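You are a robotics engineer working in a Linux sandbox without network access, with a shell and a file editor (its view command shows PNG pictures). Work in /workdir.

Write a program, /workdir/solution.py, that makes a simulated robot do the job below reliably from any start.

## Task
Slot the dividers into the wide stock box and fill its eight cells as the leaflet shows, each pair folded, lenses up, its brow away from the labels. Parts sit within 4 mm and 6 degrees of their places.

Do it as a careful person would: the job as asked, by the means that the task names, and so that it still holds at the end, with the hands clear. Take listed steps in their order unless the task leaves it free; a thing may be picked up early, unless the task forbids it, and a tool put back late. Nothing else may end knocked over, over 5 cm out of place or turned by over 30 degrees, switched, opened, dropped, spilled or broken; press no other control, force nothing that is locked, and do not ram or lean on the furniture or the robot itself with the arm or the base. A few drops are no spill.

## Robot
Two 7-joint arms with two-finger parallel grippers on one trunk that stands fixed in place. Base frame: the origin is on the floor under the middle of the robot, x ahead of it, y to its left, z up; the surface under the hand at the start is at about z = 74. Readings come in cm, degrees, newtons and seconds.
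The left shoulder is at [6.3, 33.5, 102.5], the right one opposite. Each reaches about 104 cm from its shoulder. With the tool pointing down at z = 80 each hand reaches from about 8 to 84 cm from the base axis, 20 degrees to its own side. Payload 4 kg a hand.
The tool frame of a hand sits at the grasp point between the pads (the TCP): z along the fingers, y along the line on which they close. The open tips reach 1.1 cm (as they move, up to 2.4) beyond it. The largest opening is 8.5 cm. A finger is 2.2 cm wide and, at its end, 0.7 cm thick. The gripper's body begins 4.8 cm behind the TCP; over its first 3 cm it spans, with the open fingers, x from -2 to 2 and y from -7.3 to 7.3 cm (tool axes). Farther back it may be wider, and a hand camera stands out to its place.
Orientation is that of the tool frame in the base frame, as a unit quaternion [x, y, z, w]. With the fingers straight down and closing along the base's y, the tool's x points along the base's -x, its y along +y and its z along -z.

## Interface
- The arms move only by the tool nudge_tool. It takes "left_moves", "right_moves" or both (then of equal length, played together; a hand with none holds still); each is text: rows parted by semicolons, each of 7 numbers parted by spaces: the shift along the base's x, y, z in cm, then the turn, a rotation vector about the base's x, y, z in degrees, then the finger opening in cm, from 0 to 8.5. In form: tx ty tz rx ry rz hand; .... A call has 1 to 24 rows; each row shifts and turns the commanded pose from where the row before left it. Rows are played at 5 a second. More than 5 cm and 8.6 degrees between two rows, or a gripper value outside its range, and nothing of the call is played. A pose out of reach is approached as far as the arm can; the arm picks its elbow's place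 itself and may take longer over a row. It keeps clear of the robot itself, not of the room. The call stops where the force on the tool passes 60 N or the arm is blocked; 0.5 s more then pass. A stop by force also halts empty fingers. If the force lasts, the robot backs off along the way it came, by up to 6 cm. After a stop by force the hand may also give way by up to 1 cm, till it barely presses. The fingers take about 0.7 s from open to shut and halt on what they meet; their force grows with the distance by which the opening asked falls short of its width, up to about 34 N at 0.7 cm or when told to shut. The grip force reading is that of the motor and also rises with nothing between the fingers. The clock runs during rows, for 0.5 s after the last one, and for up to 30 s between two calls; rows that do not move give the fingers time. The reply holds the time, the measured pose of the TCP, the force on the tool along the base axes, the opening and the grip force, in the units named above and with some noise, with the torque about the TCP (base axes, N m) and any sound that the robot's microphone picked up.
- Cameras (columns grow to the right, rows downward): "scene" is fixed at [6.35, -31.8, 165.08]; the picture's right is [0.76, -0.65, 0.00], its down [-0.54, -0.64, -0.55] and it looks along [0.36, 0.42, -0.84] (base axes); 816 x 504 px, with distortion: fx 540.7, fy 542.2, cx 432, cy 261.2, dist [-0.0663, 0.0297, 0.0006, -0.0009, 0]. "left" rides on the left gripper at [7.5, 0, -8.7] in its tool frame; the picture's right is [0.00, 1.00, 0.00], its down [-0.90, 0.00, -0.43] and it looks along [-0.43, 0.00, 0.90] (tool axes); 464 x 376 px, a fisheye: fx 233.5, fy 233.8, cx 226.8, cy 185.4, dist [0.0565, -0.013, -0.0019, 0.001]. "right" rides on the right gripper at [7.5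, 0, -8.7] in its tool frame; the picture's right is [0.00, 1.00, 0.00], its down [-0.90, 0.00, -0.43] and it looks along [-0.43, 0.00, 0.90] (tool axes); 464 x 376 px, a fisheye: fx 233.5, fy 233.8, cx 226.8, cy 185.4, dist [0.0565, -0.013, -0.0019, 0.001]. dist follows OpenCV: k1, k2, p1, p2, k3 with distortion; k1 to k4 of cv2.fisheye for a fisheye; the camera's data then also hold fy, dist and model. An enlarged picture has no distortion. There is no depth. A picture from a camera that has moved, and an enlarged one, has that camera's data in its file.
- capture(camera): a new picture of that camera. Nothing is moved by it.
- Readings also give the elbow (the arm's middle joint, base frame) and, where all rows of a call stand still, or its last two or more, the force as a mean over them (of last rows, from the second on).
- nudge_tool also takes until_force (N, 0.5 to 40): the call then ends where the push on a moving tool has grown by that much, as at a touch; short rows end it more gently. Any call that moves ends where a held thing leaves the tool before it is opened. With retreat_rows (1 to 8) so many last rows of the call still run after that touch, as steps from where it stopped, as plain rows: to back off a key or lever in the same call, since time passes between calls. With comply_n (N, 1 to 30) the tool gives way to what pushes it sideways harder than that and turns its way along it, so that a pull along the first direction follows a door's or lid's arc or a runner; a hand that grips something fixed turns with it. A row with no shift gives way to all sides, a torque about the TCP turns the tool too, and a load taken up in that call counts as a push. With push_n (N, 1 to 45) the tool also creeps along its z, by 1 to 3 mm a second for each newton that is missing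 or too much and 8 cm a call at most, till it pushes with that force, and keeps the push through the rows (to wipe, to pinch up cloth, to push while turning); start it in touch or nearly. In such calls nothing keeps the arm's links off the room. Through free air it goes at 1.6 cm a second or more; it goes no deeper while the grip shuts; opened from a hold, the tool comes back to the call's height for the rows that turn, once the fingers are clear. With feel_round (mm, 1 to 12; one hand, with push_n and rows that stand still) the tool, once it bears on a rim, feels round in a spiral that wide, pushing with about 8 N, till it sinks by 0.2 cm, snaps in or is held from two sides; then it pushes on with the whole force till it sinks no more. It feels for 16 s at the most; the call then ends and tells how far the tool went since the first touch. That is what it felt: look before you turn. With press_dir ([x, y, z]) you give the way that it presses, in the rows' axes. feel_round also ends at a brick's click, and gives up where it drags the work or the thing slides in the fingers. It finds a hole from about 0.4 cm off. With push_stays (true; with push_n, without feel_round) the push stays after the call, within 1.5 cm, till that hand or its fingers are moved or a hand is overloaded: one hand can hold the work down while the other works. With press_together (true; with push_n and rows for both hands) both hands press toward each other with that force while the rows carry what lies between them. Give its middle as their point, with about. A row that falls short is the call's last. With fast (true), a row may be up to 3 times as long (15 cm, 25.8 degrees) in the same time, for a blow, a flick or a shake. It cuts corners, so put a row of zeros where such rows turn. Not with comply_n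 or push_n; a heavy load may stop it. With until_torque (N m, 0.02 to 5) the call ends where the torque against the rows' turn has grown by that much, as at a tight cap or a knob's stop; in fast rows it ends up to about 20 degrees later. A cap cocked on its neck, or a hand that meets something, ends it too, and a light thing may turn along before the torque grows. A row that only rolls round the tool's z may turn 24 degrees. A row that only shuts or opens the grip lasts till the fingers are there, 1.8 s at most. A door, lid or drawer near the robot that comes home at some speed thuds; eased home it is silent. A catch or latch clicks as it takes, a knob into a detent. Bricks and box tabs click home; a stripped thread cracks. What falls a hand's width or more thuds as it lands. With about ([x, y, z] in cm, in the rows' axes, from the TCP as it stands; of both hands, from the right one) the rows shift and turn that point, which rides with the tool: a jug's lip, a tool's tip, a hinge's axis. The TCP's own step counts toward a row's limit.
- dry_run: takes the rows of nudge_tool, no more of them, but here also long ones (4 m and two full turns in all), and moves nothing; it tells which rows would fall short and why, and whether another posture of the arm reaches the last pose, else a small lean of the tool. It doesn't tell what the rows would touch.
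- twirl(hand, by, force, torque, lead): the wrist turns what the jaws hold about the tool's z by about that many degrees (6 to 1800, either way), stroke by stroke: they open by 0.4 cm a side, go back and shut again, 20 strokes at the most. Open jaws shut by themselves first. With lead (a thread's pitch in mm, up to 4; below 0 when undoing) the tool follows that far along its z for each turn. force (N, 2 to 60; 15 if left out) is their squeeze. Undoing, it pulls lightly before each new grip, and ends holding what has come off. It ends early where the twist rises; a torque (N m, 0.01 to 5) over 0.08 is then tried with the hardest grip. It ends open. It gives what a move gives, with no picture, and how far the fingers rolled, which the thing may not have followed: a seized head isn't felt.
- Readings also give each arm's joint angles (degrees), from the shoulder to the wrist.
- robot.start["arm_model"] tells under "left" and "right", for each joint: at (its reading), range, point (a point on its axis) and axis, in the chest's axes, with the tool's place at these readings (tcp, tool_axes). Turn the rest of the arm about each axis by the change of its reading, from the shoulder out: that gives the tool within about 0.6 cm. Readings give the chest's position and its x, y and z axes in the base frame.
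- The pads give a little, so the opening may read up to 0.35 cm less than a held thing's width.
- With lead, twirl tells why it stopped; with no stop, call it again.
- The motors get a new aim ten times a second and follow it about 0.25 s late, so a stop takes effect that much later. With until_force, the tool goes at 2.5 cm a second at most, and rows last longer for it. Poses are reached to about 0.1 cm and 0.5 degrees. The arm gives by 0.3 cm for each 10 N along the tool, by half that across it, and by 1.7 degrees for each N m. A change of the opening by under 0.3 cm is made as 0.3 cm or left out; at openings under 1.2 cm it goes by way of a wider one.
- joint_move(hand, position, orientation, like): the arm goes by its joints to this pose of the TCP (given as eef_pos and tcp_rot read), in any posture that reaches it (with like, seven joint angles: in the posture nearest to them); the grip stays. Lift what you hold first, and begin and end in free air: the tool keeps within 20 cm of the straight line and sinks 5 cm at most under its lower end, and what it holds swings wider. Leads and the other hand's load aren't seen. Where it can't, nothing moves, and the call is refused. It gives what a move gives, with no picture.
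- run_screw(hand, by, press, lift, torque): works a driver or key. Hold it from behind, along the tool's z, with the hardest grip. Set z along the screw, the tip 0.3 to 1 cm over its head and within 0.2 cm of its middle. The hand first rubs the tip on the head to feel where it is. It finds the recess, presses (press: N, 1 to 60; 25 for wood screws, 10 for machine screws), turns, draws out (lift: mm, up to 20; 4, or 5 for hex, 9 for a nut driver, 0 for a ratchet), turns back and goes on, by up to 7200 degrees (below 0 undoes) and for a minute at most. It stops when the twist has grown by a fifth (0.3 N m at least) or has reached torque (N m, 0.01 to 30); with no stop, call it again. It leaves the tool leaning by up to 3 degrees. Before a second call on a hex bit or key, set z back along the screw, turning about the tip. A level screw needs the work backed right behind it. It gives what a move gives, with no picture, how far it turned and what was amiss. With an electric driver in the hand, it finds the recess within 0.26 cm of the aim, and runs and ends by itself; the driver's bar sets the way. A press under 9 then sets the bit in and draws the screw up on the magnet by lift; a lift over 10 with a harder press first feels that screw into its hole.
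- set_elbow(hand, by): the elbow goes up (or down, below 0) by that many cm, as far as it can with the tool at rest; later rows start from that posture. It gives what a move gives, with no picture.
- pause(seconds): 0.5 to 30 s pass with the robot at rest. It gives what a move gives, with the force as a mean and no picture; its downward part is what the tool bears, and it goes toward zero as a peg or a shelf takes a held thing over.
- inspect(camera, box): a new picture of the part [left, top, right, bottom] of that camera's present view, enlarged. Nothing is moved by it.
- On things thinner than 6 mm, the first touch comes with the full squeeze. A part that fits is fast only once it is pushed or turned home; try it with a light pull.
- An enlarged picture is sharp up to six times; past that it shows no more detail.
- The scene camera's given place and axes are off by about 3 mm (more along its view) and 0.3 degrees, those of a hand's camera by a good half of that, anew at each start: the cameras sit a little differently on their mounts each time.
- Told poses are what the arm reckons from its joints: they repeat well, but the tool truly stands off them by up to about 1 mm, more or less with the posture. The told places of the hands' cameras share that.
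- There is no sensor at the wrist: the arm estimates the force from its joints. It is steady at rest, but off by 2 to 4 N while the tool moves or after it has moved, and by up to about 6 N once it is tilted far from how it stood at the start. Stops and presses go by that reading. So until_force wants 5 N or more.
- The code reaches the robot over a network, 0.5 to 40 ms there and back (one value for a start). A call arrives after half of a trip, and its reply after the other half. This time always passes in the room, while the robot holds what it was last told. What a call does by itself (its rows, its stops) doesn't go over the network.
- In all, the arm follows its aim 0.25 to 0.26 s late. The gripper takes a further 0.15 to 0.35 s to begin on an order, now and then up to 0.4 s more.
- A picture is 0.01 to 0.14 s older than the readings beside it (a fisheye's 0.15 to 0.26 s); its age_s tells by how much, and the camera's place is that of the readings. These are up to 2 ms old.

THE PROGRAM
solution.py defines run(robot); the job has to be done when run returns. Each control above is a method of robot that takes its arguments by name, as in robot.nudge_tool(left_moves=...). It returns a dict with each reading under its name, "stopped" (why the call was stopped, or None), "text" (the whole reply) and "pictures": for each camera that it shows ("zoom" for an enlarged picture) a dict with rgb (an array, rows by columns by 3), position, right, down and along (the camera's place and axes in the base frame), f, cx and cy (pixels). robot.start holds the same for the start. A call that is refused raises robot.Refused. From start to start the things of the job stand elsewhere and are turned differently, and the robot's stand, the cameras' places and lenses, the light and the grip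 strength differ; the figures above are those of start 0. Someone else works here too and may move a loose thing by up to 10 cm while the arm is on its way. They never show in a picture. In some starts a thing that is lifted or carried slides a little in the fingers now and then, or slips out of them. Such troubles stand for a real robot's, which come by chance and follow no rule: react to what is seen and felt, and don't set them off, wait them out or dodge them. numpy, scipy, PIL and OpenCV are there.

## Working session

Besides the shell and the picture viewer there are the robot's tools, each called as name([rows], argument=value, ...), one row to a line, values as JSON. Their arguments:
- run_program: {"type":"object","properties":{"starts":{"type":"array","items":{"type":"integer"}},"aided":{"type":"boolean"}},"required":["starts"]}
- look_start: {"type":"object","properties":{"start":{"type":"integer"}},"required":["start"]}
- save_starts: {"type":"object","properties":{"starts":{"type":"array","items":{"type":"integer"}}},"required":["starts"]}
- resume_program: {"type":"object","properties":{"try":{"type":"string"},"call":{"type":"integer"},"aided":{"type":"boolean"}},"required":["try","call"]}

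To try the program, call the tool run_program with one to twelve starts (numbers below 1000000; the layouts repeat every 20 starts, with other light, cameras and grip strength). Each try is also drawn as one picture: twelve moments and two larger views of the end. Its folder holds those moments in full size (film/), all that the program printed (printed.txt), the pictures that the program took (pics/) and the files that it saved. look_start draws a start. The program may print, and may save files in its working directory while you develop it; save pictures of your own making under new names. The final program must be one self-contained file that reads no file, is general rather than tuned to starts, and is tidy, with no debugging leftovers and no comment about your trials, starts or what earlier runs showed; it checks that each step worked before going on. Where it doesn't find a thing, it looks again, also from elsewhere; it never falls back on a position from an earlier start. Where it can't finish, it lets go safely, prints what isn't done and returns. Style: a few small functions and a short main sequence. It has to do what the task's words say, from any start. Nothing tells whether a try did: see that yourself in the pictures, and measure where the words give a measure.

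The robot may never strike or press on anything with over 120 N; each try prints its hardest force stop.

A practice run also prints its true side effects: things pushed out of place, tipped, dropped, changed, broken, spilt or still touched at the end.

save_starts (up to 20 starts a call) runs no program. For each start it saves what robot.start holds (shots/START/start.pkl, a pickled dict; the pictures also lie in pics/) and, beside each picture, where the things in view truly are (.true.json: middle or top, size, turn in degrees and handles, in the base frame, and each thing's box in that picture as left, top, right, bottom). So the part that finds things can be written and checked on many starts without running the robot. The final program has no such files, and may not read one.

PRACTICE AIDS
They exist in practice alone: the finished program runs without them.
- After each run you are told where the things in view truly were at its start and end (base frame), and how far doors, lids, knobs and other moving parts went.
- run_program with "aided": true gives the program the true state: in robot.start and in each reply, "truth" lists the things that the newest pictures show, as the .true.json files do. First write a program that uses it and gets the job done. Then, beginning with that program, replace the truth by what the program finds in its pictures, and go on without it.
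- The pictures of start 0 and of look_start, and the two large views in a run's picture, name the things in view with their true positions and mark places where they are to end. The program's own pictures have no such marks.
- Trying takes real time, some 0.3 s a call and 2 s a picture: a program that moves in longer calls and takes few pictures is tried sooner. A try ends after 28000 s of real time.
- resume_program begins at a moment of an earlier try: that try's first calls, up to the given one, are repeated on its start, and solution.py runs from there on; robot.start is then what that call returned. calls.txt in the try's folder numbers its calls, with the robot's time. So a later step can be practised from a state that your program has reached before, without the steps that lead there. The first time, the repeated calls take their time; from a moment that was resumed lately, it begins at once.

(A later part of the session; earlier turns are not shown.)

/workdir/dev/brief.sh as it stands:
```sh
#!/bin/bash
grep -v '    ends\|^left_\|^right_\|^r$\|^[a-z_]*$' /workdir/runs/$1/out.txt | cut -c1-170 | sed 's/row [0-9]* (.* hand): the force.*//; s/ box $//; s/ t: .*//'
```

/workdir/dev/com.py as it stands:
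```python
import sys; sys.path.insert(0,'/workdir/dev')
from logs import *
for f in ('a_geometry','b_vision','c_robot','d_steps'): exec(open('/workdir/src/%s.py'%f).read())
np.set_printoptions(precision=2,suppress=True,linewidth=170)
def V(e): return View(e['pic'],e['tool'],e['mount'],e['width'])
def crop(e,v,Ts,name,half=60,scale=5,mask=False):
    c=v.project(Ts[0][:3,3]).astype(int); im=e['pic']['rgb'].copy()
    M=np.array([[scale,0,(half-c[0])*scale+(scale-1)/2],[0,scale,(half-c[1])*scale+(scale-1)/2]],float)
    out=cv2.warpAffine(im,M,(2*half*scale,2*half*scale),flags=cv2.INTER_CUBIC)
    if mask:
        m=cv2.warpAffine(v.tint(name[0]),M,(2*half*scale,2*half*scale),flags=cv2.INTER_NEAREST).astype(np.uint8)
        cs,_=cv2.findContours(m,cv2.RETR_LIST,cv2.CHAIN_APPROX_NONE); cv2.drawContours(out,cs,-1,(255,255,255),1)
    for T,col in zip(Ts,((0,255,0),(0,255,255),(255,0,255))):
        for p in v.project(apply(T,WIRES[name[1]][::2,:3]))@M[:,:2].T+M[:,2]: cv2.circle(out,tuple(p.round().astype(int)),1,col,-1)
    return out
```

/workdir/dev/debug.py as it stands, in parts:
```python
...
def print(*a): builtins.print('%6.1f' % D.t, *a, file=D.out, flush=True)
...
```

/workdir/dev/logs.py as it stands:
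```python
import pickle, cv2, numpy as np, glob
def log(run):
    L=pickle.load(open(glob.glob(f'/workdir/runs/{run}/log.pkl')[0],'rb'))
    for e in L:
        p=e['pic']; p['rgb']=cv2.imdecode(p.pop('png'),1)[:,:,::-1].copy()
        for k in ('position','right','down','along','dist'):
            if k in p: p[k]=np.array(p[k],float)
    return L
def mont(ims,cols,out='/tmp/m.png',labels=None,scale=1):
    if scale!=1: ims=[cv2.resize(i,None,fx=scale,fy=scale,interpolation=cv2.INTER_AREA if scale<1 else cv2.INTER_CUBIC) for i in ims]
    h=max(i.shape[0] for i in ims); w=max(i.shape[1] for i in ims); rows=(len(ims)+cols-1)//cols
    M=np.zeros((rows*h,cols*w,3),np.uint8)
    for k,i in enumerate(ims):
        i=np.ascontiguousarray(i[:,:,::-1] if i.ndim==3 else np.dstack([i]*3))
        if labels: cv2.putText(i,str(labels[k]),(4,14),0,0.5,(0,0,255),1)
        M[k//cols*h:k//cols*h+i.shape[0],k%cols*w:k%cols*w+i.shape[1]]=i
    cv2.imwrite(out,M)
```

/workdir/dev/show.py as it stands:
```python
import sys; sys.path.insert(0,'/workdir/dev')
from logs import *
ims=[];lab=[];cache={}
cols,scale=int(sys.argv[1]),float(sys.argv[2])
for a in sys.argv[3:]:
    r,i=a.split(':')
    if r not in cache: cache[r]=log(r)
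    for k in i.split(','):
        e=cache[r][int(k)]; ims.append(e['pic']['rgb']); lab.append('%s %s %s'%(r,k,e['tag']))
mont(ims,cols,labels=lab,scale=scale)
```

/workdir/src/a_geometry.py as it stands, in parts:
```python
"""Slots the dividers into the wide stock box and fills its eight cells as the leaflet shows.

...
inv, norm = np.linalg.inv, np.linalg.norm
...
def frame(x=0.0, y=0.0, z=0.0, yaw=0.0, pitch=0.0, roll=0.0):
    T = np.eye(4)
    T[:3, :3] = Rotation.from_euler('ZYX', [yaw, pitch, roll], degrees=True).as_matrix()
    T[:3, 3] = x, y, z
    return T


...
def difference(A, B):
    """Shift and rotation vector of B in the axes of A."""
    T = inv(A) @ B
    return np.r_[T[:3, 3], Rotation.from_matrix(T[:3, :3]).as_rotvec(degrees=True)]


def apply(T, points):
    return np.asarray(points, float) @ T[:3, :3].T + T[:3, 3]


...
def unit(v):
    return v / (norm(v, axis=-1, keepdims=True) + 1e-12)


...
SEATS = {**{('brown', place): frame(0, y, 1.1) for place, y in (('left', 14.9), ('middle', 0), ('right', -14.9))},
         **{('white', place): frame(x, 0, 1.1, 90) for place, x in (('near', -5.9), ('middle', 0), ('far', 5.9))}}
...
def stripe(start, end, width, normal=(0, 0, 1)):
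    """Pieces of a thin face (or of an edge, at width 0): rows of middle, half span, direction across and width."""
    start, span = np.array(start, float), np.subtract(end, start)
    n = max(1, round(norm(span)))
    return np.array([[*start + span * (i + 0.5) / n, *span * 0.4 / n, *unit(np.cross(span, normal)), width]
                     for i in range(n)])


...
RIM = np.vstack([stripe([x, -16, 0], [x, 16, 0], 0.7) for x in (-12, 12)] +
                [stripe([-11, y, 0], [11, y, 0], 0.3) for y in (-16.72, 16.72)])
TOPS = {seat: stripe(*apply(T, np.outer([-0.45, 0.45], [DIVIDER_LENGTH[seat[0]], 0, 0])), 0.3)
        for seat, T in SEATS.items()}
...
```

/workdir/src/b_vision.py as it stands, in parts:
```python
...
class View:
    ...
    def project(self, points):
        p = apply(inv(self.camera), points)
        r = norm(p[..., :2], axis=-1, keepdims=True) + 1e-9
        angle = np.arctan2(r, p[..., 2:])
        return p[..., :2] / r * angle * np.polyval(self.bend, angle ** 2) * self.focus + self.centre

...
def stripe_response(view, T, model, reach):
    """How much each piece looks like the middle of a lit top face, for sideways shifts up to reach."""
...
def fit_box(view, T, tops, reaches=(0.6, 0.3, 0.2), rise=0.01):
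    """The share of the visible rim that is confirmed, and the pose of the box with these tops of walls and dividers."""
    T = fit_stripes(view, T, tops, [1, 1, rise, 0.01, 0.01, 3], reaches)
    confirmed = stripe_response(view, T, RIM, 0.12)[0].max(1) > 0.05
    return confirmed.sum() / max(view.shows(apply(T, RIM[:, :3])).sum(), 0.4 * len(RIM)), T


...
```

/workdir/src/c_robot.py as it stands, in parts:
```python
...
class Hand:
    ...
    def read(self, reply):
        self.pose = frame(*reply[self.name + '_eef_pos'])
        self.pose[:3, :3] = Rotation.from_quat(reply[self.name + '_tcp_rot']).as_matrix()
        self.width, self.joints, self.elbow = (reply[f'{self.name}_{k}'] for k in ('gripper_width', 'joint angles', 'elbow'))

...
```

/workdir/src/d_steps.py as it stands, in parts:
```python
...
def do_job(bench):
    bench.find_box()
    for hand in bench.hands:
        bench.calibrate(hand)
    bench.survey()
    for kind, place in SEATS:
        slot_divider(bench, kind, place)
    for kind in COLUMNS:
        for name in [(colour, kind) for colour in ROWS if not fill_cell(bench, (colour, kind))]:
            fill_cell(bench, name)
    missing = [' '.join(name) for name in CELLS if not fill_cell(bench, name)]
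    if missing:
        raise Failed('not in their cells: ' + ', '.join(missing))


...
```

```bash
cd /workdir; cat > dev/t33.py <<'E'
exec(open('/workdir/dev/com.py').read())
import pickle,glob,os
ims=[];lab=[]
for r in sorted(glob.glob('/workdir/runs/01[89]_*')):
    r=os.path.basename(r); L=log(r)
    for i,e in enumerate(L[:-1]):
        if e['tag']!='insert_divider' or (r=='019_start71' and i>25): continue
        kind,_,place=e['cur'].split(); box=L[i+1]['box']; seat=box@SEATS[kind,place]
        v=V(e); tool=e['tool']; v.clear[:]=1
        top=tool@frame(z=0.4); y=tool[:3,1]; x=unit(np.cross(y,[0,0,1])); top[:3,:3]=np.transpose([x,y,np.cross(x,y)])
        if apply(inv(top),v.eye)[0]>0: top=top@frame(yaw=180)
        m=stripe([2,0,0],[12,0,0],0.3); resp,sh=stripe_response(v,top,m,0.3)
        ys=np.array([np.average(sh,weights=np.maximum(x-0.7*x.max(),0)+1e-9) for x in resp])
        w=resp.max(1)
        p=np.polyfit(m[:,0],ys,1,w=w)
        print(r,e['cur'].ljust(21),e['hand'][0],ys,'fit at 0, 12: %.2f %.2f'%(p[1],p[1]+12*p[0]),'cam y %.2f'%e['mount'][1,3])
E
python dev/t33.py
```

```text
018_start40 brown divider left    r [ 0.01  0.2   0.21 -0.05 -0.26 -0.27 -0.26 -0.16 -0.26 -0.  ] fit at 0, 12: 0.04 0.29 cam y -0.00
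018_start40 brown divider middle  r [-0.01  0.07  0.17 -0.01 -0.01  0.   -0.27 -0.01 -0.24 -0.25] fit at 0, 12: 0.02 -0.02 cam y -0.00
018_start40 brown divider right   r [ 0.    0.01 -0.01 -0.   -0.01 -0.07 -0.13 -0.15 -0.24  0.09] fit at 0, 12: 0.01 -0.02 cam y -0.00
018_start40 white divider near    l [-0.27  0.21  0.27  0.   -0.25 -0.23  0.27  0.18 -0.17 -0.  ] fit at 0, 12: -0.32 0.63 cam y -0.17
018_start40 white divider middle  l [-0.24  0.23  0.27  0.01 -0.26 -0.27  0.    0.27 -0.02 -0.  ] fit at 0, 12: -0.05 0.48 cam y -0.17
018_start40 white divider far     r [-0.    0.03 -0.01 -0.01  0.26  0.27  0.16  0.15  0.17 -0.  ] fit at 0, 12: 0.02 -0.02 cam y -0.00
018_start42 brown divider left    r [ 0.03 -0.11 -0.01 -0.02 -0.02 -0.06 -0.24 -0.12 -0.26 -0.17] fit at 0, 12: 0.01 -0.07 cam y 0.03
018_start42 brown divider middle  r [-0.   -0.08 -0.01 -0.02 -0.02 -0.04 -0.19 -0.26 -0.2  -0.02] fit at 0, 12: -0.01 -0.04 cam y 0.03
018_start42 brown divider right   r [ 0.01  0.03 -0.   -0.02 -0.02 -0.02 -0.02 -0.21 -0.24 -0.27] fit at 0, 12: 0.04 -0.07 cam y 0.03
018_start42 white divider near    l [ 0.03 -0.14 -0.27 -0.25 -0.06 -0.04 -0.19  0.07  0.15  0.1 ] fit at 0, 12: 0.06 -0.37 cam y 0.10
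018_start42 white divider middle  l [ 0.06 -0.27 -0.25  0.01  0.16  0.01  0.05 -0.01 -0.   -0.  ] fit at 0, 12: -0.18 -0.09 cam y 0.10
018_start42 white divider far     l [ 0.1  -0.27 -0.2   0.    0.25  0.23  0.01  0.14 -0.   -0.  ] fit at 0, 12: -0.22 -0.05 cam y 0.10
018_start44 brown divider left    r [ 0.04 -0.11 -0.01 -0.02 -0.27 -0.25 -0.17 -0.12  0.03 -0.  ] fit at 0, 12: -0.08 0.05 cam y 0.02
018_start44 brown divider middle  r [ 0.26 -0.02  0.17  0.09 -0.23 -0.25 -0.22 -0.25 -0.24 -0.  ] fit at 0, 12: 0.34 -0.43 cam y 0.02
018_start44 brown divider right   r [-0.05  0.27 -0.12 -0.14 -0.02 -0.01 -0.17 -0.26 -0.12 -0.25] fit at 0, 12: 0.00 -0.07 cam y 0.02
018_start44 white divider near    r [ 0.16  0.   -0.01 -0.02 -0.07  0.06  0.06 -0.04 -0.05 -0.  ] fit at 0, 12: 0.21 -0.35 cam y 0.02
018_start44 white divider middle  r [ 0.13 -0.01 -0.02 -0.02 -0.06 -0.1  -0.11 -0.22 -0.08 -0.  ] fit at 0, 12: 0.17 -0.31 cam y 0.02
018_start44 white divider far     r [ 0.08 -0.01 -0.01 -0.02 -0.15 -0.26 -0.27 -0.04 -0.   -0.  ] fit at 0, 12: 0.11 -0.23 cam y 0.02
018_start51 brown divider left    r [ 0.27 -0.24 -0.27 -0.27 -0.23 -0.21 -0.19 -0.25 -0.   -0.  ] fit at 0, 12: 0.45 -1.47 cam y 0.10
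018_start51 brown divider middle  r [ 0.27 -0.27 -0.27 -0.27 -0.16 -0.22 -0.26 -0.18 -0.   -0.  ] fit at 0, 12: 0.40 -1.34 cam y 0.10
018_start51 brown divider right   r [ 0.22 -0.27 -0.23 -0.01 -0.26 -0.27 -0.08 -0.15 -0.   -0.  ] fit at 0, 12: -0.28 0.15 cam y 0.10
018_start51 white divider near    l [-0.   -0.08 -0.03  0.01  0.27  0.22  0.27  0.13 -0.06 -0.  ] fit at 0, 12: -0.08 0.09 cam y 0.02
018_start51 white divider middle  l [ 0.02 -0.15 -0.07  0.01  0.25  0.21  0.12  0.13 -0.   -0.  ] fit at 0, 12: -0.09 0.01 cam y 0.02
018_start51 white divider far     l [-0.08 -0.1  -0.04  0.21  0.26  0.08 -0.   -0.   -0.   -0.  ] fit at 0, 12: -0.11 -0.03 cam y 0.02
018_start57 brown divider left    r [ 0.    0.17  0.27  0.01  0.   -0.01 -0.27 -0.22 -0.14 -0.16] fit at 0, 12: 0.09 -0.00 cam y -0.14
018_start57 brown divider middle  r [-0.1  -0.11  0.02  0.02  0.01 -0.02  0.04  0.1  -0.02  0.06] fit at 0, 12: -0.17 0.22 cam y -0.14
018_start57 brown divider right   r [-0.05 -0.01  0.27  0.02  0.01 -0.02 -0.   -0.08  0.2   0.17] fit at 0, 12: -0.07 0.10 cam y -0.14
018_start57 white divider near    r [-0.09  0.05  0.02  0.01  0.22  0.15  0.16  0.26  0.02 -0.  ] fit at 0, 12: -0.14 0.28 cam y -0.14
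018_start57 white divider middle  r [-0.07  0.07  0.02  0.    0.26  0.17  0.12  0.26 -0.17 -0.  ] fit at 0, 12: -0.09 0.21 cam y -0.14
018_start57 white divider far     r [-0.06  0.03  0.03  0.02  0.19  0.2   0.27  0.23 -0.   -0.  ] fit at 0, 12: -0.10 0.21 cam y -0.14
018_start58 brown divider left    r [ 0.   -0.27 -0.   -0.   -0.    0.05 -0.15 -0.26 -0.21 -0.06] fit at 0, 12: -0.03 0.02 cam y 0.10
018_start58 brown divider middle  r [-0.02 -0.27 -0.   -0.   -0.   -0.08 -0.09 -0.26 -0.08 -0.02] fit at 0, 12: -0.14 0.13 cam y 0.10
018_start58 brown divider right   r [-0.   -0.27 -0.   -0.   -0.   -0.03 -0.19 -0.26  0.05  0.02] fit at 0, 12: -0.13 0.11 cam y 0.10
018_start58 white divider near    l [ 0.27 -0.22 -0.27 -0.06 -0.21 -0.19  0.12 -0.22 -0.   -0.  ] fit at 0, 12: 0.35 -0.86 cam y 0.17
018_start58 white divider middle  l [ 0.27 -0.24 -0.27 -0.04 -0.24 -0.05 -0.24 -0.08 -0.   -0.  ] fit at 0, 12: 0.22 -0.66 cam y 0.17
018_start58 white divider far     l [ 0.27 -0.24 -0.27 -0.02 -0.13 -0.14 -0.16 -0.27 -0.   -0.  ] fit at 0, 12: 0.20 -0.81 cam y 0.17
019_start60 brown divider left    r [-0.01 -0.14 -0.03  0.03 -0.01  0.11  0.26  0.16 -0.   -0.  ] fit at 0, 12: -0.09 0.07 cam y 0.04
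019_start60 brown divider middle  r [-0.01 -0.11 -0.19  0.   -0.01 -0.   -0.09 -0.07  0.06 -0.23] fit at 0, 12: -0.11 0.05 cam y 0.04
019_start60 brown divider right   r [-0.11 -0.13 -0.01 -0.   -0.01 -0.   -0.09  0.06 -0.   -0.07] fit at 0, 12: -0.15 0.13 cam y 0.04
019_start60 white divider near    l [-0.05 -0.24 -0.07 -0.   -0.16 -0.21 -0.15 -0.27 -0.13 -0.  ] fit at 0, 12: -0.24 0.11 cam y 0.03
019_start60 white divider middle  l [-0.05 -0.21 -0.04  0.01 -0.12 -0.23 -0.26 -0.16 -0.15 -0.  ] fit at 0, 12: -0.25 0.21 cam y 0.03
019_start60 white divider far     l [ 0.   -0.18 -0.06  0.   -0.12 -0.23 -0.2  -0.22 -0.15 -0.  ] fit at 0, 12: -0.13 0.00 cam y 0.03
019_start63 brown divider left    r [-0.01  0.24  0.04 -0.03 -0.03 -0.03 -0.16 -0.2  -0.26 -0.26] fit at 0, 12: 0.13 -0.17 cam y -0.00
019_start63 brown divider middle  r [-0.03  0.07 -0.01 -0.03 -0.03 -0.03 -0.18 -0.25 -0.23 -0.24] fit at 0, 12: 0.04 -0.09 cam y -0.00
019_start63 brown divider right   r [-0.02 -0.05  0.09 -0.02 -0.03 -0.03 -0.09 -0.22 -0.03 -0.09] fit at 0, 12: -0.01 -0.01 cam y -0.00
019_start63 white divider near    l [ 0.01 -0.03 -0.13 -0.2   0.26  0.25  0.25  0.27 -0.   -0.  ] fit at 0, 12: -0.06 0.02 cam y 0.10
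019_start63 white divider middle  l [-0.1  -0.04 -0.22 -0.    0.22  0.27  0.22  0.27 -0.   -0.  ] fit at 0, 12: -0.11 0.01 cam y 0.10
019_start63 white divider far     l [-0.17 -0.01 -0.27  0.25  0.14  0.22  0.24  0.27 -0.   -0.  ] fit at 0, 12: -0.15 0.07 cam y 0.10
019_start68 brown divider left    r [ 0.01  0.12 -0.12  0.    0.    0.01 -0.19 -0.21 -0.17 -0.12] fit at 0, 12: 0.04 -0.03 cam y 0.06
019_start68 brown divider middle  r [-0.   -0.27 -0.21 -0.   -0.01  0.01 -0.25 -0.06 -0.14  0.04] fit at 0, 12: -0.13 0.09 cam y 0.06
019_start68 brown divider right   r [ 0.   -0.09 -0.01  0.   -0.    0.01 -0.27 -0.23 -0.11  0.04] fit at 0, 12: -0.02 0.01 cam y 0.06
019_start68 white divider near    l [ 0.02  0.14  0.27  0.01  0.11  0.23  0.18  0.27 -0.   -0.  ] fit at 0, 12: -0.07 0.69 cam y -0.16
019_start68 white divider middle  l [ 0.    0.16  0.27  0.01  0.05  0.24  0.18  0.2  -0.   -0.  ] fit at 0, 12: 0.02 0.37 cam y -0.16
019_start68 white divider far     l [ 0.    0.17  0.27  0.01  0.04  0.2   0.23  0.27 -0.   -0.  ] fit at 0, 12: -0.07 0.69 cam y -0.16
019_start69 brown divider left    r [-0.24  0.27  0.27  0.02 -0.19 -0.2  -0.03 -0.01 -0.   -0.  ] fit at 0, 12: -0.20 0.63 cam y -0.05
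019_start69 brown divider middle  r [-0.01  0.03 -0.01 -0.01 -0.01 -0.02 -0.03  0.06 -0.24 -0.24] fit at 0, 12: 0.00 -0.02 cam y -0.05
019_start69 brown divider right   r [-0.27  0.08  0.27  0.19 -0.1  -0.06 -0.23 -0.24 -0.   -0.  ] fit at 0, 12: -0.54 1.24 cam y -0.05
019_start69 white divider near    r [-0.15  0.02  0.   -0.    0.18 -0.07 -0.02 -0.21 -0.   -0.  ] fit at 0, 12: -0.23 0.37 cam y -0.05
019_start69 white divider middle  r [-0.12  0.04  0.01 -0.    0.02  0.17  0.14  0.18 -0.   -0.  ] fit at 0, 12: -0.18 0.30 cam y -0.05
019_start69 white divider far     r [-0.14  0.04  0.    0.    0.07  0.03  0.02 -0.16 -0.   -0.  ] fit at 0, 12: -0.18 0.32 cam y -0.05
019_start71 brown divider left    r [ 0.01 -0.16 -0.27 -0.16 -0.25 -0.23 -0.27 -0.16 -0.   -0.  ] fit at 0, 12: 0.21 -1.00 cam y 0.06
019_start71 brown divider middle  r [ 0.02 -0.27 -0.27 -0.27 -0.21 -0.25 -0.26 -0.27 -0.   -0.  ] fit at 0, 12: 0.10 -0.92 cam y 0.06
019_start77 brown divider left    r [ 0.02 -0.03  0.02 -0.01 -0.02 -0.   -0.2  -0.22 -0.15 -0.2 ] fit at 0, 12: 0.03 -0.05 cam y 0.04
019_start77 brown divider middle  r [ 0.02 -0.03 -0.01 -0.01 -0.02 -0.01 -0.26 -0.19 -0.25 -0.21] fit at 0, 12: 0.02 -0.05 cam y 0.04
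019_start77 brown divider right   r [ 0.02 -0.02 -0.27 -0.01 -0.02 -0.01 -0.23 -0.26 -0.06 -0.25] fit at 0, 12: 0.04 -0.06 cam y 0.04
019_start77 white divider near    r [ 0.06 -0.03 -0.01 -0.01 -0.14 -0.24 -0.06 -0.02 -0.   -0.  ] fit at 0, 12: 0.07 -0.16 cam y 0.04
019_start77 white divider middle  r [ 0.08 -0.02 -0.01 -0.01 -0.07 -0.14 -0.17 -0.19 -0.   -0.  ] fit at 0, 12: 0.11 -0.21 cam y 0.04
019_start77 white divider far     r [ 0.1  -0.03 -0.01 -0.01 -0.27  0.07 -0.17 -0.11 -0.   -0.  ] fit at 0, 12: 0.12 -0.23 cam y 0.04
```

```bash
cd /workdir; cat > /tmp/t.py <<'E'
exec(open('/workdir/dev/com.py').read())
L=log('019_start71'); e=L[23]; v=V(e); box=L[24]['box']; s=3
im=cv2.resize(e['pic']['rgb'],None,fx=s,fy=s,interpolation=cv2.INTER_CUBIC)
def draw(P,c):
    for p in v.project(P)*s+(s-1)/2: cv2.circle(im,tuple((p*4).round().astype(int)),5,c,-1,cv2.LINE_AA,2)
tops=np.vstack([RIM,TOPS['brown','left']])
draw(apply(box,tops[:,:3]),(0,0,255))
draw(apply(box,[[x,y+d,0] for x in (-11.8,11.8) for y in (0,14.9,-14.9) for d in (-.6,.6)]),(255,0,0))
print(difference(frame(55.5,14,78.4),box))
for t in (tops,RIM):
    print(difference(frame(55.5,14,78.4),fit_box(v,e['box'],t)[1]),difference(frame(55.5,14,78.4),fit_box(v,e['box'],t,rise=0.3)[1]))
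cv2.imwrite('/tmp/m.png',im[100:1000,:,::-1])
E
python /tmp/t.py
```

```text
[ 0.15  0.1  -0.11  0.01 -0.   -0.45]
[ 0.15  0.1  -0.11  0.01 -0.   -0.45] [ 0.1   0.01  0.01  0.01 -0.   -0.48]
[ 0.15 -0.03 -0.12  0.01 -0.   -0.51] [ 0.11 -0.    0.    0.01 -0.   -0.51]
```

View /tmp/m.png

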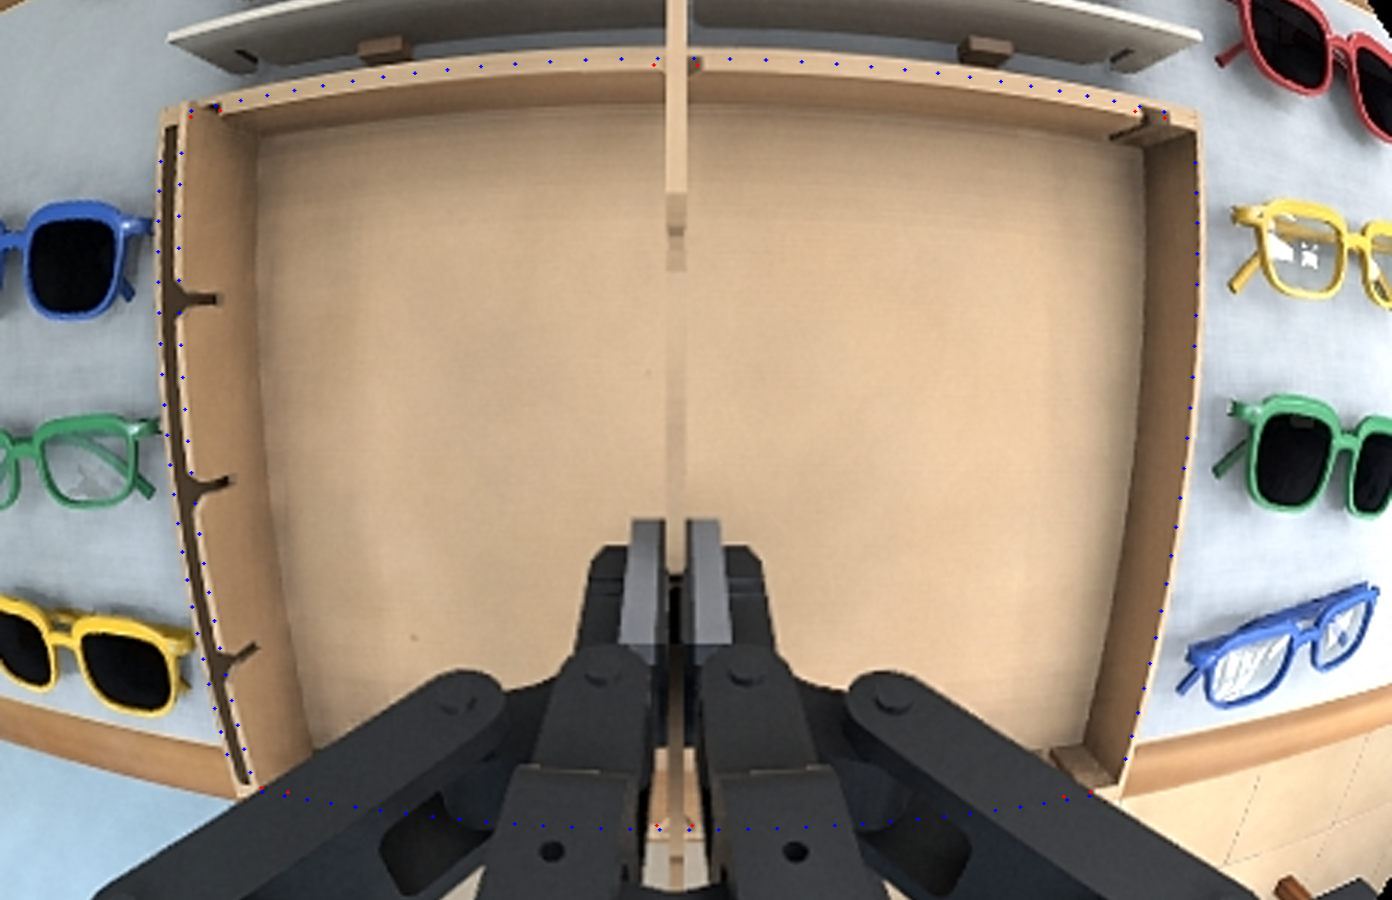

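```bash
cd /workdir; cat > dev/t34.py <<'E'
exec(open('/workdir/dev/com.py').read())
import glob,os,collections
R=collections.defaultdict(list); S=collections.defaultdict(list)
for r in sorted(glob.glob('/workdir/runs/01[89]_*')):
    r=os.path.basename(r); L=log(r); seated=[]; order=list(SEATS)
    for i,e in enumerate(L):
        if r=='019_start71' and i>23: break
        if e.get('support') is None or e['tag'] in('find_box','calibrate'): continue
        S[e['tag']].append(e['support'])
        tb=[t for t in e['truth'] if t['name']=='wide stock box']
        if not tb: continue
        cur=e['cur'] or ''
        n=order.index((cur.split()[0],cur.split()[2])) if 'divider' in cur else 6 if cur else 0
        tops=np.vstack([RIM,*(TOPS[s] for s in order[:n])])
        v=V(e); true=frame(*tb[0]['centre'][:2],78.4,(tb[0]['yaw']+45)%90-45)
        R[e['tag']].append([difference(true,fit_box(v,e['box'],tops,rise=k)[1])[[0,1,2,5]] for k in (0.01,0.03,0.1,0.3)])
for t,a in R.items():
    a=np.array(a); print(t,len(a)); 
    for k in range(4): print('   mean',a[:,k].mean(0),'sd',a[:,k].std(0).round(3).tolist(),'max',abs(a[:,k]).max(0))
for t,a in S.items(): print(t,len(a),np.percentile(a,[0,1,5,20,50]))
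E
python dev/t34.py
```

```text
survey 19
   mean [-0.    0.08 -0.12 -0.03] sd [0.071, 0.069, 0.051, 0.133] max [0.22 0.23 0.18 0.29]
   mean [-0.    0.08 -0.13 -0.03] sd [0.071, 0.07, 0.052, 0.13] max [0.22 0.24 0.22 0.27]
   mean [-0.    0.08 -0.14 -0.03] sd [0.071, 0.069, 0.057, 0.127] max [0.22 0.24 0.23 0.27]
   mean [-0.    0.08 -0.14 -0.03] sd [0.071, 0.07, 0.057, 0.126] max [0.22 0.24 0.24 0.27]
insert_divider 45
   mean [ 0.01  0.02 -0.08 -0.02] sd [0.068, 0.09, 0.043, 0.26] max [0.16 0.29 0.19 0.55]
   mean [ 0.01  0.02 -0.07 -0.03] sd [0.062, 0.091, 0.067, 0.256] max [0.16 0.29 0.21 0.49]
   mean [ 0.01  0.02 -0.07 -0.03] sd [0.061, 0.091, 0.072, 0.256] max [0.16 0.29 0.21 0.48]
   mean [ 0.01  0.02 -0.07 -0.03] sd [0.061, 0.091, 0.073, 0.256] max [0.16 0.29 0.21 0.48]
locate_divider 104
   mean [ 0.03  0.01 -0.08 -0.02] sd [0.064, 0.08, 0.04, 0.26] max [0.18 0.32 0.16 0.65]
   mean [ 0.03  0.01 -0.08 -0.02] sd [0.061, 0.082, 0.058, 0.261] max [0.19 0.37 0.23 0.65]
   mean [ 0.03  0.01 -0.08 -0.02] sd [0.061, 0.083, 0.074, 0.263] max [0.19 0.39 0.29 0.65]
   mean [ 0.03  0.01 -0.07 -0.02] sd [0.06, 0.083, 0.073, 0.263] max [0.19 0.39 0.3  0.65]
recover 17
   mean [ 0.01  0.02 -0.1  -0.06] sd [0.045, 0.056, 0.06, 0.203] max [0.1  0.17 0.19 0.37]
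   mean [ 0.01  0.02 -0.12 -0.06] sd [0.046, 0.053, 0.059, 0.199] max [0.1  0.14 0.21 0.35]
   mean [ 0.01  0.02 -0.13 -0.06] sd [0.06, 0.052, 0.07, 0.198] max [0.19 0.14 0.28 0.35]
   mean [ 0.01  0.02 -0.13 -0.06] sd [0.06, 0.052, 0.071, 0.198] max [0.19 0.14 0.28 0.35]
locate_pair 37
   mean [-0.   -0.   -0.05  0.05] sd [0.062, 0.076, 0.049, 0.24] max [0.24 0.21 0.18 0.51]
   mean [-0.    0.   -0.05  0.05] sd [0.062, 0.079, 0.065, 0.238] max [0.24 0.23 0.22 0.51]
   mean [-0.    0.   -0.05  0.05] sd [0.062, 0.08, 0.069, 0.237] max [0.24 0.23 0.24 0.51]
   mean [-0.    0.   -0.05  0.05] sd [0.062, 0.08, 0.069, 0.237] max [0.24 0.23 0.24 0.51]
range_pair 2
   mean [ 0.   -0.01 -0.08  0.14] sd [0.022, 0.047, 0.008, 0.098] max [0.03 0.05 0.09 0.24]
   mean [ 0.    0.   -0.1   0.14] sd [0.024, 0.039, 0.009, 0.101] max [0.03 0.04 0.11 0.24]
   mean [ 0.    0.   -0.11  0.14] sd [0.025, 0.037, 0.012, 0.101] max [0.03 0.04 0.12 0.24]
   mean [ 0.    0.   -0.11  0.14] sd [0.025, 0.037, 0.012, 0.102] max [0.03 0.04 0.12 0.24]
survey 21 [0.96 0.96 0.96 0.97 0.98]
insert_divider 68 [0.71 0.82 0.91 0.93 0.95]
locate_divider 134 [0.32 0.41 0.62 0.93 0.96]
recover 17 [0.96 0.96 0.96 0.96 0.97]
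set_pair_down 87 [0.67 0.71 0.74 0.79 0.89]
locate_pair 180 [0.34 0.51 0.84 0.91 0.95]
range_pair 6 [0.39 0.4  0.43 0.53 0.91]
```

```bash
cd /workdir; for s in 77 60 63 68 69; do echo "#### $s"; dev/brief.sh 019_start$s | grep ': \|TRUTH\|CAP\|SHORT\|joint_move\|real\|stop\|support\|feel\|place (' | cut -c1-150; done
```

```text
#### 77
 112.7     stop call 69 right [45.21, -0.97, 79.71] F [0.3, 0.1, 1.0] w 0.29 
 112.7     feel left 0.18 w 0.29
 137.9     feel left 0.15 w 0.33
 195.8     feel left 0.22 w 0.29
 249.6     feel left 0.22 w 4.99
 278.2     feel left 0.18 w 4.99
 306.4     feel left 0.19 w 4.99
 336.7     feel left 0.27 w 4.99
 434.2   plan left grasp [-1.17 3.40 0.45] axis [0.87 0.07 -0.50] flip False place ('[8.77 25.81 -1.65]', 25)
 444.8     stop call 295 left [72.06, 34.63, 82.17] F [-1.2, 0.3, -1.6] w 0.0 row 3 (left hand): the held thing left the tool; the commanded pose is n
 444.8 red reading glasses: the left hand was stopped on its way
 457.5   plan left grasp [-0.90 3.40 0.50] axis [0.97 0.01 -0.26] flip False place ('[-7.86 25.72 -1.67]', 25)
 460.8 red reading glasses: it has moved
 470.9   plan left grasp [-0.71 -3.40 0.45] axis [0.97 -0.03 -0.26] flip False place ('[8.81 25.77 -1.60]', 25)
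 474.7 red reading glasses: it has moved
 484.4   plan left grasp [-1.18 3.40 0.46] axis [0.97 -0.05 -0.25] flip False place ('[8.78 25.76 -1.59]', 25)
 492.6     stop call 327 left [71.65, 36.09, 79.64] F [-0.5, -1.0, 1.5] w 0.0 row 3 (left hand): the held thing left the tool; the commanded pose is n
 494.5 red reading glasses: the fingers did not close on it
 504.5   plan left grasp [-1.11 -3.40 0.45] axis [0.97 -0.03 -0.26] flip False place ('[8.71 25.86 -1.57]', 25)
 515.0 red reading glasses: the fingers did not close on it
 524.7   plan left grasp [-0.90 3.40 0.50] axis [0.97 0.01 -0.26] flip False place ('[-7.81 25.76 -1.65]', 25)
 533.4     stop call 354 left [73.15, 34.0, 82.45] F [-2.0, -1.1, 0.0] w 0.0 row 3 (left hand): the held thing left the tool; the commanded pose is no
 533.4 red reading glasses: the left hand was stopped on its way
 545.8   plan left grasp [-0.82 3.41 0.51] axis [0.87 -0.10 -0.49] flip False place ('[8.78 25.81 -1.58]', 25)
 573.8     box support 0.39 range_pair 122
 591.2     feel left 0.25 w 4.95
 610.0 Done: all dividers and all pairs are in their places.
 614.3 real 667 cpu 48 calls 411 pics 135 elbow 39
#### 60
 110.2     feel left 0.24 w 0.3
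 145.2 right brown divider: none is to be seen
 237.6     stop call 159 left [39.27, 16.56, 79.75] F [1.0, -0.8, 0.9] w 0.27 
 237.6     feel left 0.23 w 0.27
 263.3     stop call 177 left [45.18, 16.47, 79.77] F [1.4, -1.4, 0.5] w 0.27 
 263.3     feel left 0.22 w 0.27
 300.0     stop call 197 left [51.11, 16.36, 79.77] F [0.9, -1.1, 0.5] w 0.27 
 300.0     feel left 0.21 w 0.27
 328.3     feel left 0.24 w 5.05
 356.6     feel left 0.30 w 5.02
 381.8     feel left 0.17 w 5.09
 414.9     stop call 274 left [40.92, 24.35, 81.95] F [1.6, 0.4, 1.3] w 4.98 
 415.9     stop call 275 left [41.03, 24.34, 81.93] F [1.1, -0.2, 2.3] w 4.98 
 415.9     feel left 3.51 w 4.98
 420.2     stop call 279 left [41.02, 24.45, 81.9] F [0.5, 0.7, 1.7] w 4.98 
 421.3     stop call 280 left [41.06, 24.46, 81.88] F [0.2, 0.1, 1.7] w 4.98 
 421.3     feel left 3.45 w 4.98
 425.5     stop call 284 left [41.05, 24.41, 81.89] F [-0.2, 0.6, 2.4] w 4.98 
 426.5     stop call 285 left [41.03, 24.4, 81.87] F [0.2, 0.5, 1.8] w 4.98 
 426.5     feel left 3.46 w 4.98
 426.5 yellow sunglasses: it did not go down
 466.4     stop call 308 left [41.01, 24.34, 78.49] F [0.7, 0.1, 1.6] w 5.02 
 466.4     feel left 0.27 w 5.02
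 496.4     feel left 0.20 w 5.05
 521.8     feel left 0.17 w 4.98
 580.2     feel left 0.19 w 4.9
 633.5 Done: all dividers and all pairs are in their places.
 636.8 real 694 cpu 52 calls 425 pics 138 elbow 33
#### 63
  20.4     joint_move right [17 7 -12 102 8 61 -32] -> [17 7 -12 102 8 61 -32]
 106.1     feel left 0.20 w 0.29
 168.0     feel left 0.20 w 0.29
 193.5     stop call 123 left [35.06, 1.77, 79.73] F [-1.3, 2.4, 4.8] w 0.29 
 193.5     feel left 0.23 w 0.29
 217.9     stop call 141 left [41.03, 1.63, 79.72] F [-1.8, 1.1, 3.7] w 0.29 
 217.9     feel left 0.15 w 0.29
 244.5     feel left 0.19 w 5.0
 273.4     stop call 180 right [36.65, 9.48, 78.45] F [0.0, 0.0, 3.4] w 5.0 
 273.4     feel left 0.29 w 5.0
 300.9     stop call 199 left [31.3, 9.42, 78.66] F [-0.2, 1.3, 2.3] w 5.04 
 300.9     feel left 0.24 w 5.04
 330.8     stop call 218 right [24.96, 9.64, 78.51] F [0.2, 0.1, 2.9] w 5.0 
 330.8     feel left 0.31 w 5.0
 385.6     feel left 0.17 w 4.97
 446.9     stop call 296 left [25.01, -5.25, 78.42] F [-0.1, -1.3, 3.0] w 5.0 
 446.9     feel left 0.19 w 5.0
 465.1 Done: all dividers and all pairs are in their places.
 469.8 real 525 cpu 37 calls 317 pics 102 elbow 37
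#### 68
  20.1     joint_move right [17 7 -12 102 8 61 -32] -> [17 7 -12 102 8 61 -32]
  37.2     box support 0.55 calibrate 5
 111.8     feel left 0.17 w 0.27
 170.0     stop call 106 left [39.13, 11.88, 79.85] F [-0.2, -2.1, 3.1] w 0.27 
 170.0     feel left 0.27 w 0.27
 195.0     feel left 0.19 w 0.27
 221.0     feel left 0.18 w 0.27
 248.8     feel left 0.17 w 5.04
 276.5     feel left 0.15 w 5.04
 304.1     feel left 0.25 w 5.04
 333.4     feel left 0.22 w 5.04
 346.8 blue reading glasses: it has moved
 400.5     feel left 0.16 w 4.95
 456.4     stop call 307 left [34.34, 4.66, 78.29] F [0.2, 0.1, 4.4] w 4.92 
 456.4     feel left 0.24 w 4.92
 482.3     feel left 0.26 w 5.13
 501.2 Done: all dividers and all pairs are in their places.
 504.7 real 592 cpu 40 calls 345 pics 112 elbow 32
#### 69
 110.1     stop call 69 right [50.15, -0.85, 79.83] F [2.6, -0.5, 0.5] w 0.29 
 110.1     feel left 0.16 w 0.29
 164.3     feel left 0.17 w 0.29
 190.0     stop call 124 right [50.23, -3.56, 79.82] F [0.4, -1.0, 1.3] w 0.29 
 190.0     feel left 0.24 w 0.29
 212.6     feel left 0.20 w 0.29
 242.3     feel left 0.20 w 5.04
 270.8     feel left 0.20 w 5.0
 298.4     feel left 0.27 w 5.0
 328.6     feel left 0.18 w 5.0
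 354.0     feel left 0.18 w 4.96
 381.2     feel left 0.21 w 4.96
 410.2     feel left 0.20 w 4.92
 440.6     feel left 0.16 w 4.96
 458.7 Done: all dividers and all pairs are in their places.
 463.0 real 535 cpu 38 calls 320 pics 102 elbow 38
```

```bash
cd /workdir; dev/brief.sh 019_start60 | awk '$1>110 && $1<200' | cut -c1-150; echo ...;  dev/brief.sh 019_start60 | awk '$1>385 && $1<472' | grep -v stop | cut -c1-150;  echo; dev/brief.sh 019_start77 | awk '$1>420 && $1<600' | grep -v stop | cut -c1-150
```

```text
 110.2     feel left 0.24 w 0.3
 113.8   plan right yaw 0 grasp [-0.62 0.00 0.32]
 122.2   divider at [0.17 -0.02 1.30] yaw 0.1 pitch -0.0 from rough [-0.00 0.03 0.20] err [-0.21 -0.06 -0.10] true top 79.5 tilt 0 box [0.04 0.07 -0.1
 122.2 == brown divider right call 76
 129.6     set_elbow left [-3 36 42 90 -39 56 57] -> [-14 33 22 89 -25 50 46]
 145.2 survey 10
 145.2 right brown divider: none is to be seen
 175.5 survey 10
 175.5   plan right yaw 0 grasp [-0.21 0.00 0.39]
 186.0   divider at [2.73 -45.86 0.72] yaw 0.1 pitch -0.0 from rough [-0.17 0.44 0.02] err [0.04 -0.09 0.14] true top 79.1 tilt 0
...
 386.4   located score 0.90 to cell [0.02 -0.25 0.29 -0.06 -0.04 0.53] err [-0.03 0.03 0.21 -0.24] tilt 4/5 box [0.03 0.05 -0.06 0.23]
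 386.4 == yellow sunglasses call 258
 390.9   located score 0.94 to cell [-4.84 19.16 -1.85 -0.55 -0.42 -4.06] err [-0.07 0.01 0.02 0.16] tilt 4/5
 397.4   range 0.91 [0.08 0.01 0.14 -0.17 -2.91 -0.06] err [0.00 0.01 0.16 0.09] tilt 5/5
 397.4   plan left grasp [-1.24 3.37 0.67] axis [-0.26 0.13 -0.96] flip False place None
 404.4   confirm 0.86 [-0.01 0.04 -0.07 0.26 1.87 -0.04] err [-0.00 0.05 0.09 0.06] tilt 4/5
 406.3   confirm 0.81 [0.10 -0.04 -0.05 -0.51 0.69 1.53] err [0.10 0.01 0.04 1.59] tilt 4/5
 411.9   held score 0.82 [-0.27 -0.06 0.04 2.17 1.58 3.92] w 4.98 err [0.13 0.01 0.07 0.66] tilt 4/4
 415.9     feel left 3.51 w 4.98
 417.1   held score 0.81 [-0.26 -0.06 0.03 2.31 1.20 4.18] w 4.98 err [0.13 0.07 0.11 1.50] tilt 3/4
 421.3     feel left 3.45 w 4.98
 422.4   held score 0.81 [-0.29 -0.06 0.05 2.05 1.18 3.78] w 4.98 err [0.17 0.02 0.08 0.42] tilt 4/4
 426.5     feel left 3.46 w 4.98
 426.5 yellow sunglasses: it did not go down
 441.1   located score 0.94 to cell [-4.57 19.20 -1.79 -0.57 -0.18 -0.67] err [-0.02 0.05 0.05 -0.31] tilt 4/5
 447.4   range 0.90 [0.02 0.04 0.11 -0.02 -2.80 -0.23] err [0.00 0.08 0.16 -0.54] tilt 5/5
 447.4   plan left grasp [-1.30 3.40 0.44] axis [0.00 0.13 -0.99] flip False place None
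 454.7   confirm 0.91 [0.02 0.02 -0.06 -0.07 1.75 0.73] err [0.02 0.10 0.10 0.19] tilt 4/5
 456.5   confirm 0.90 [0.03 -0.02 0.00 -0.53 0.36 0.46] err [0.06 0.09 0.10 0.64] tilt 3/5
 461.9   held score 0.89 [0.02 0.01 -0.08 0.60 1.35 0.41] w 5.02 err [-0.02 0.07 0.10 0.82] tilt 4/4
 466.4     feel left 0.27 w 5.02
 471.0   located score 0.81 to cell [-0.09 -0.01 0.38 0.74 -0.14 -0.37] err [-0.03 -0.00 0.29 -0.17] tilt 5/5 box [0.04 -0.00 -0.09 0.20]
 471.0 == red sunglasses call 312

 425.8   located score 0.89 to cell [-0.02 0.04 0.54 1.65 -0.01 0.29] err [0.02 -0.13 0.46 0.37] tilt 6/5
 425.8 == red reading glasses call 283
 432.5   located score 0.83 to cell [34.69 39.38 -2.02 -1.78 68.93 -20.38] err [-0.02 0.33 2.06 -0.72] tilt 69/66
 434.2   range 0.72 [1.77 0.17 -0.59 0.97 -2.49 4.90] err [0.03 0.22 0.19 0.22] tilt 67/66
 434.2   plan left grasp [-1.17 3.40 0.45] axis [0.87 0.07 -0.50] flip False place ('[8.77 25.81 -1.65]', 25)
 437.2     set_elbow left [44 52 43 79 -0 51 -12] -> [34 47 23 79 20 53 -27]
 440.1   confirm 0.83 [0.08 -0.20 0.13 1.35 1.10 1.91] err [0.12 -0.01 0.18 -0.30] tilt 68/66
 442.0   confirm 0.84 [0.11 -0.02 -0.02 0.74 0.67 0.54] err [0.14 -0.03 0.07 -0.78] tilt 69/66
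 455.7   located score 0.81 to cell [34.91 39.99 -2.10 -12.62 71.05 -5.95] err [-0.13 0.30 2.00 -0.79] tilt 72/66
 457.5   range 0.55 [0.10 -0.01 -0.04 -0.43 -0.13 0.81] err [-0.14 0.27 1.90 -0.12] tilt 72/66
 457.5   plan left grasp [-0.90 3.40 0.50] axis [0.97 0.01 -0.26] flip False place ('[-7.86 25.72 -1.67]', 25)
 460.8 red reading glasses: it has moved
 469.1   located score 0.80 to cell [35.04 40.00 -1.97 -13.30 70.53 -6.42] err [-0.09 0.32 2.11 -0.76] tilt 71/66
 470.9   range 0.52 [0.01 0.02 -0.03 -0.93 0.16 -0.90] err [-0.12 0.34 2.08 -0.17] tilt 72/66
 470.9   plan left grasp [-0.71 -3.40 0.45] axis [0.97 -0.03 -0.26] flip False place ('[8.81 25.77 -1.60]', 25)
 474.7 red reading glasses: it has moved
 482.7   located score 0.80 to cell [35.08 39.90 -1.91 -12.75 70.51 -5.98] err [-0.03 0.24 2.14 -0.71] tilt 71/66
 484.4   range 0.60 [0.71 0.13 -0.27 -0.24 -0.11 1.69] err [-0.05 0.26 1.38 0.08] tilt 71/66
 484.4   plan left grasp [-1.18 3.40 0.46] axis [0.97 -0.05 -0.25] flip False place ('[8.78 25.76 -1.59]', 25)
 488.8   confirm 0.80 [0.67 0.13 0.05 2.38 -1.37 4.96] err [0.21 0.32 0.75 -0.49] tilt 70/66
 490.7   confirm 0.84 [0.35 -0.11 -0.18 1.62 -0.11 2.18] err [0.17 0.20 0.36 -1.24] tilt 69/66
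 494.5 red reading glasses: the fingers did not close on it
 502.7   located score 0.80 to cell [35.50 39.69 -2.04 -13.30 70.35 -6.82] err [-0.20 0.45 1.98 -0.33] tilt 71/66
 504.5   range 0.59 [0.20 0.01 -0.05 -0.30 -0.27 0.50] err [-0.18 0.42 1.77 0.13] tilt 71/66
 504.5   plan left grasp [-1.11 -3.40 0.45] axis [0.97 -0.03 -0.26] flip False place ('[8.71 25.86 -1.57]', 25)
 508.3   confirm 0.76 [0.73 -0.16 0.29 -0.44 0.94 3.61] err [0.34 0.19 1.21 1.72] tilt 72/66
 510.6   confirm 0.78 [0.47 -0.05 -0.14 0.92 0.05 2.03] err [0.36 0.09 0.73 1.47] tilt 72/66
 515.0 red reading glasses: the fingers did not close on it
 522.8   located score 0.80 to cell [36.33 38.49 -1.64 -10.52 69.99 -7.55] err [-0.06 0.51 2.30 -0.31] tilt 71/66
 524.7   range 0.54 [0.62 -0.01 -0.20 -0.05 0.19 2.81] err [-0.04 0.42 1.66 0.69] tilt 71/66
 524.7   plan left grasp [-0.90 3.40 0.50] axis [0.97 0.01 -0.26] flip False place ('[-7.81 25.76 -1.65]', 25)
 528.1   confirm 0.74 [0.67 -0.02 0.17 1.29 1.47 2.28] err [0.33 0.35 1.09 0.19] tilt 72/66
 530.2   confirm 0.81 [0.62 -0.17 -0.33 1.87 -2.38 2.22] err [0.21 0.15 0.41 -0.85] tilt 70/66
 544.1   located score 0.81 to cell [36.33 39.28 -2.12 -19.83 69.84 7.24] err [-0.06 0.16 1.86 -0.84] tilt 71/66
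 545.8   range 0.73 [1.72 0.31 -0.58 0.64 -1.45 2.77] err [-0.08 0.25 0.03 -0.51] tilt 70/66
 545.8   plan left grasp [-0.82 3.41 0.51] axis [0.87 -0.10 -0.49] flip False place ('[8.78 25.81 -1.58]', 25)
 550.6   confirm 0.86 [-0.09 -0.18 0.16 1.42 -1.15 3.56] err [0.07 0.13 0.18 -0.57] tilt 68/66
 552.5   confirm 0.83 [0.03 -0.05 0.01 0.80 -0.13 0.19] err [0.11 0.08 0.16 -1.24] tilt 68/66
 559.4   held score 0.87 [0.09 -0.03 -0.10 -0.08 -0.86 -0.86] w 5.04 err [-0.07 0.02 0.10 -0.60] tilt 25/22
 566.7 == red reading glasses call 375
 568.3     set_elbow left [59 48 43 94 2 58 -121] -> [46 43 20 93 21 61 -138]
 572.0   located score 0.91 to cell [17.73 32.46 -2.65 0.76 7.43 86.74] err [0.02 0.06 0.13 -0.10] tilt 5/5
 573.8     box support 0.39 range_pair 122
 573.8   range 0.88 [-0.01 -0.02 -0.13 -0.76 -1.12 -0.04] err [0.02 0.05 0.00 -0.14] tilt 5/5
 573.8   plan left grasp [-1.30 3.40 0.44] axis [0.00 0.13 -0.99] flip False place None
 578.5   confirm 0.93 [-0.05 0.08 -0.01 -0.43 0.04 -0.20] err [-0.06 0.00 -0.00 -0.35] tilt 4/5
 580.4   confirm 0.90 [-0.01 -0.02 -0.05 0.22 0.36 -0.05] err [-0.04 -0.00 -0.05 -0.39] tilt 5/5
 587.1   held score 0.89 [0.01 0.02 0.03 0.51 1.09 -0.09] w 4.95 err [0.00 0.04 0.07 0.29] tilt 4/4
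 591.2     feel left 0.25 w 4.95
 596.1   located score 0.90 to cell [-0.05 -0.04 0.44 0.74 -0.09 0.37] err [-0.08 -0.02 0.35 0.29] tilt 5/5
 596.1 == blue sunglasses call 394
 598.4   located score 0.90 to cell [-0.05 -0.05 0.12 0.40 -0.14 -0.05] err [-0.13 0.08 0.03 0.05] tilt 5/5
 598.4 == green sunglasses call 396
 599.9   located score 0.91 to cell [-0.13 -0.08 0.20 0.23 -0.20 -0.55] err [-0.11 0.04 0.11 -0.66] tilt 5/5
 599.9 == yellow sunglasses call 398
```

```bash
cd /workdir; cat dev/t26.py; python - <<'E'
exec(open('/workdir/dev/com.py').read())
L=log('019_start60')
print([(i,e['hand'][0],np.round(apply(inv(e['box']),(e['tool']@e['mount'])[:3,3])).tolist()) for i,e in enumerate(L) if e['tag']=='survey'])
E
python dev/show.py 3 1 019_start60:12,13,14,15,34,35
```

```text
exec(open('/workdir/dev/com.py').read())
src=open('/workdir/src/b_vision.py').read()
exec(src[src.index('def search_dividers'):src.index('def sight_plane')].replace('kept.append(T)','kept.append(T); SC.append(_)'))
for run in sys.argv[1:]:
    L=log(run); E=[e for e in L if e['tag']=='survey'][:10]
    if not E: continue
    views=[V(e) for e in E]; box=E[-1]['box']; s=run
    for kind in ('brown','white'):
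        SC=[]; around=box@frame(z=0.7,yaw=yaw_of(SEATS[kind,'middle']))
        F=search_dividers(views,box,kind)
        s+=' |'+''.join(' %.2f(%.1f,%.1f,%d)'%(c,*(inv(box)@T)[:2,3],round(yaw_of(inv(around)@T))) for c,T in zip(SC,F) if not np.all(abs((inv(box)@T)[:2,3])<(13.2,17.7)))
    print(s)
[(6, 'l', [2.0, 28.0, 24.0]), (7, 'l', [2.0, 42.0, 24.0]), (8, 'l', [16.0, 42.0, 24.0]), (9, 'l', [16.0, 28.0, 24.0]), (10, 'l', [16.0, -0.0, 24.0]), (11, 'l', [2.0, 0.0, 24.0]), (12, 'r', [2.0, -28.0, 24.0]), (13, 'r', [16.0, -28.0, 24.0]), (14, 'r', [16.0, -42.0, 24.0]), (15, 'r', [9.0, -42.0, 24.0]), (26, 'l', [3.0, 30.0, 24.0]), (27, 'l', [3.0, 42.0, 24.0]), (28, 'l', [17.0, 42.0, 24.0]), (29, 'l', [17.0, 30.0, 24.0]), (30, 'l', [17.0, 2.0, 24.0]), (31, 'l', [3.0, 2.0, 24.0]), (32, 'r', [3.0, -26.0, 24.0]), (33, 'r', [17.0, -26.0, 24.0]), (34, 'r', [17.0, -42.0, 24.0]), (35, 'r', [3.0, -42.0, 24.0]), (37, 'l', [0.0, 30.0, 24.0]), (38, 'l', [0.0, 42.0, 24.0]), (39, 'l', [14.0, 42.0, 24.0]), (40, 'l', [14.0, 30.0, 24.0]), (41, 'l', [14.0, 2.0, 24.0]), (42, 'l', [0.0, 2.0, 24.0]), (43, 'r', [1.0, -26.0, 24.0]), (44, 'r', [15.0, -26.0, 24.0]), (45, 'r', [15.0, -42.0, 24.0]), (46, 'r', [7.0, -42.0, 24.0])]
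```

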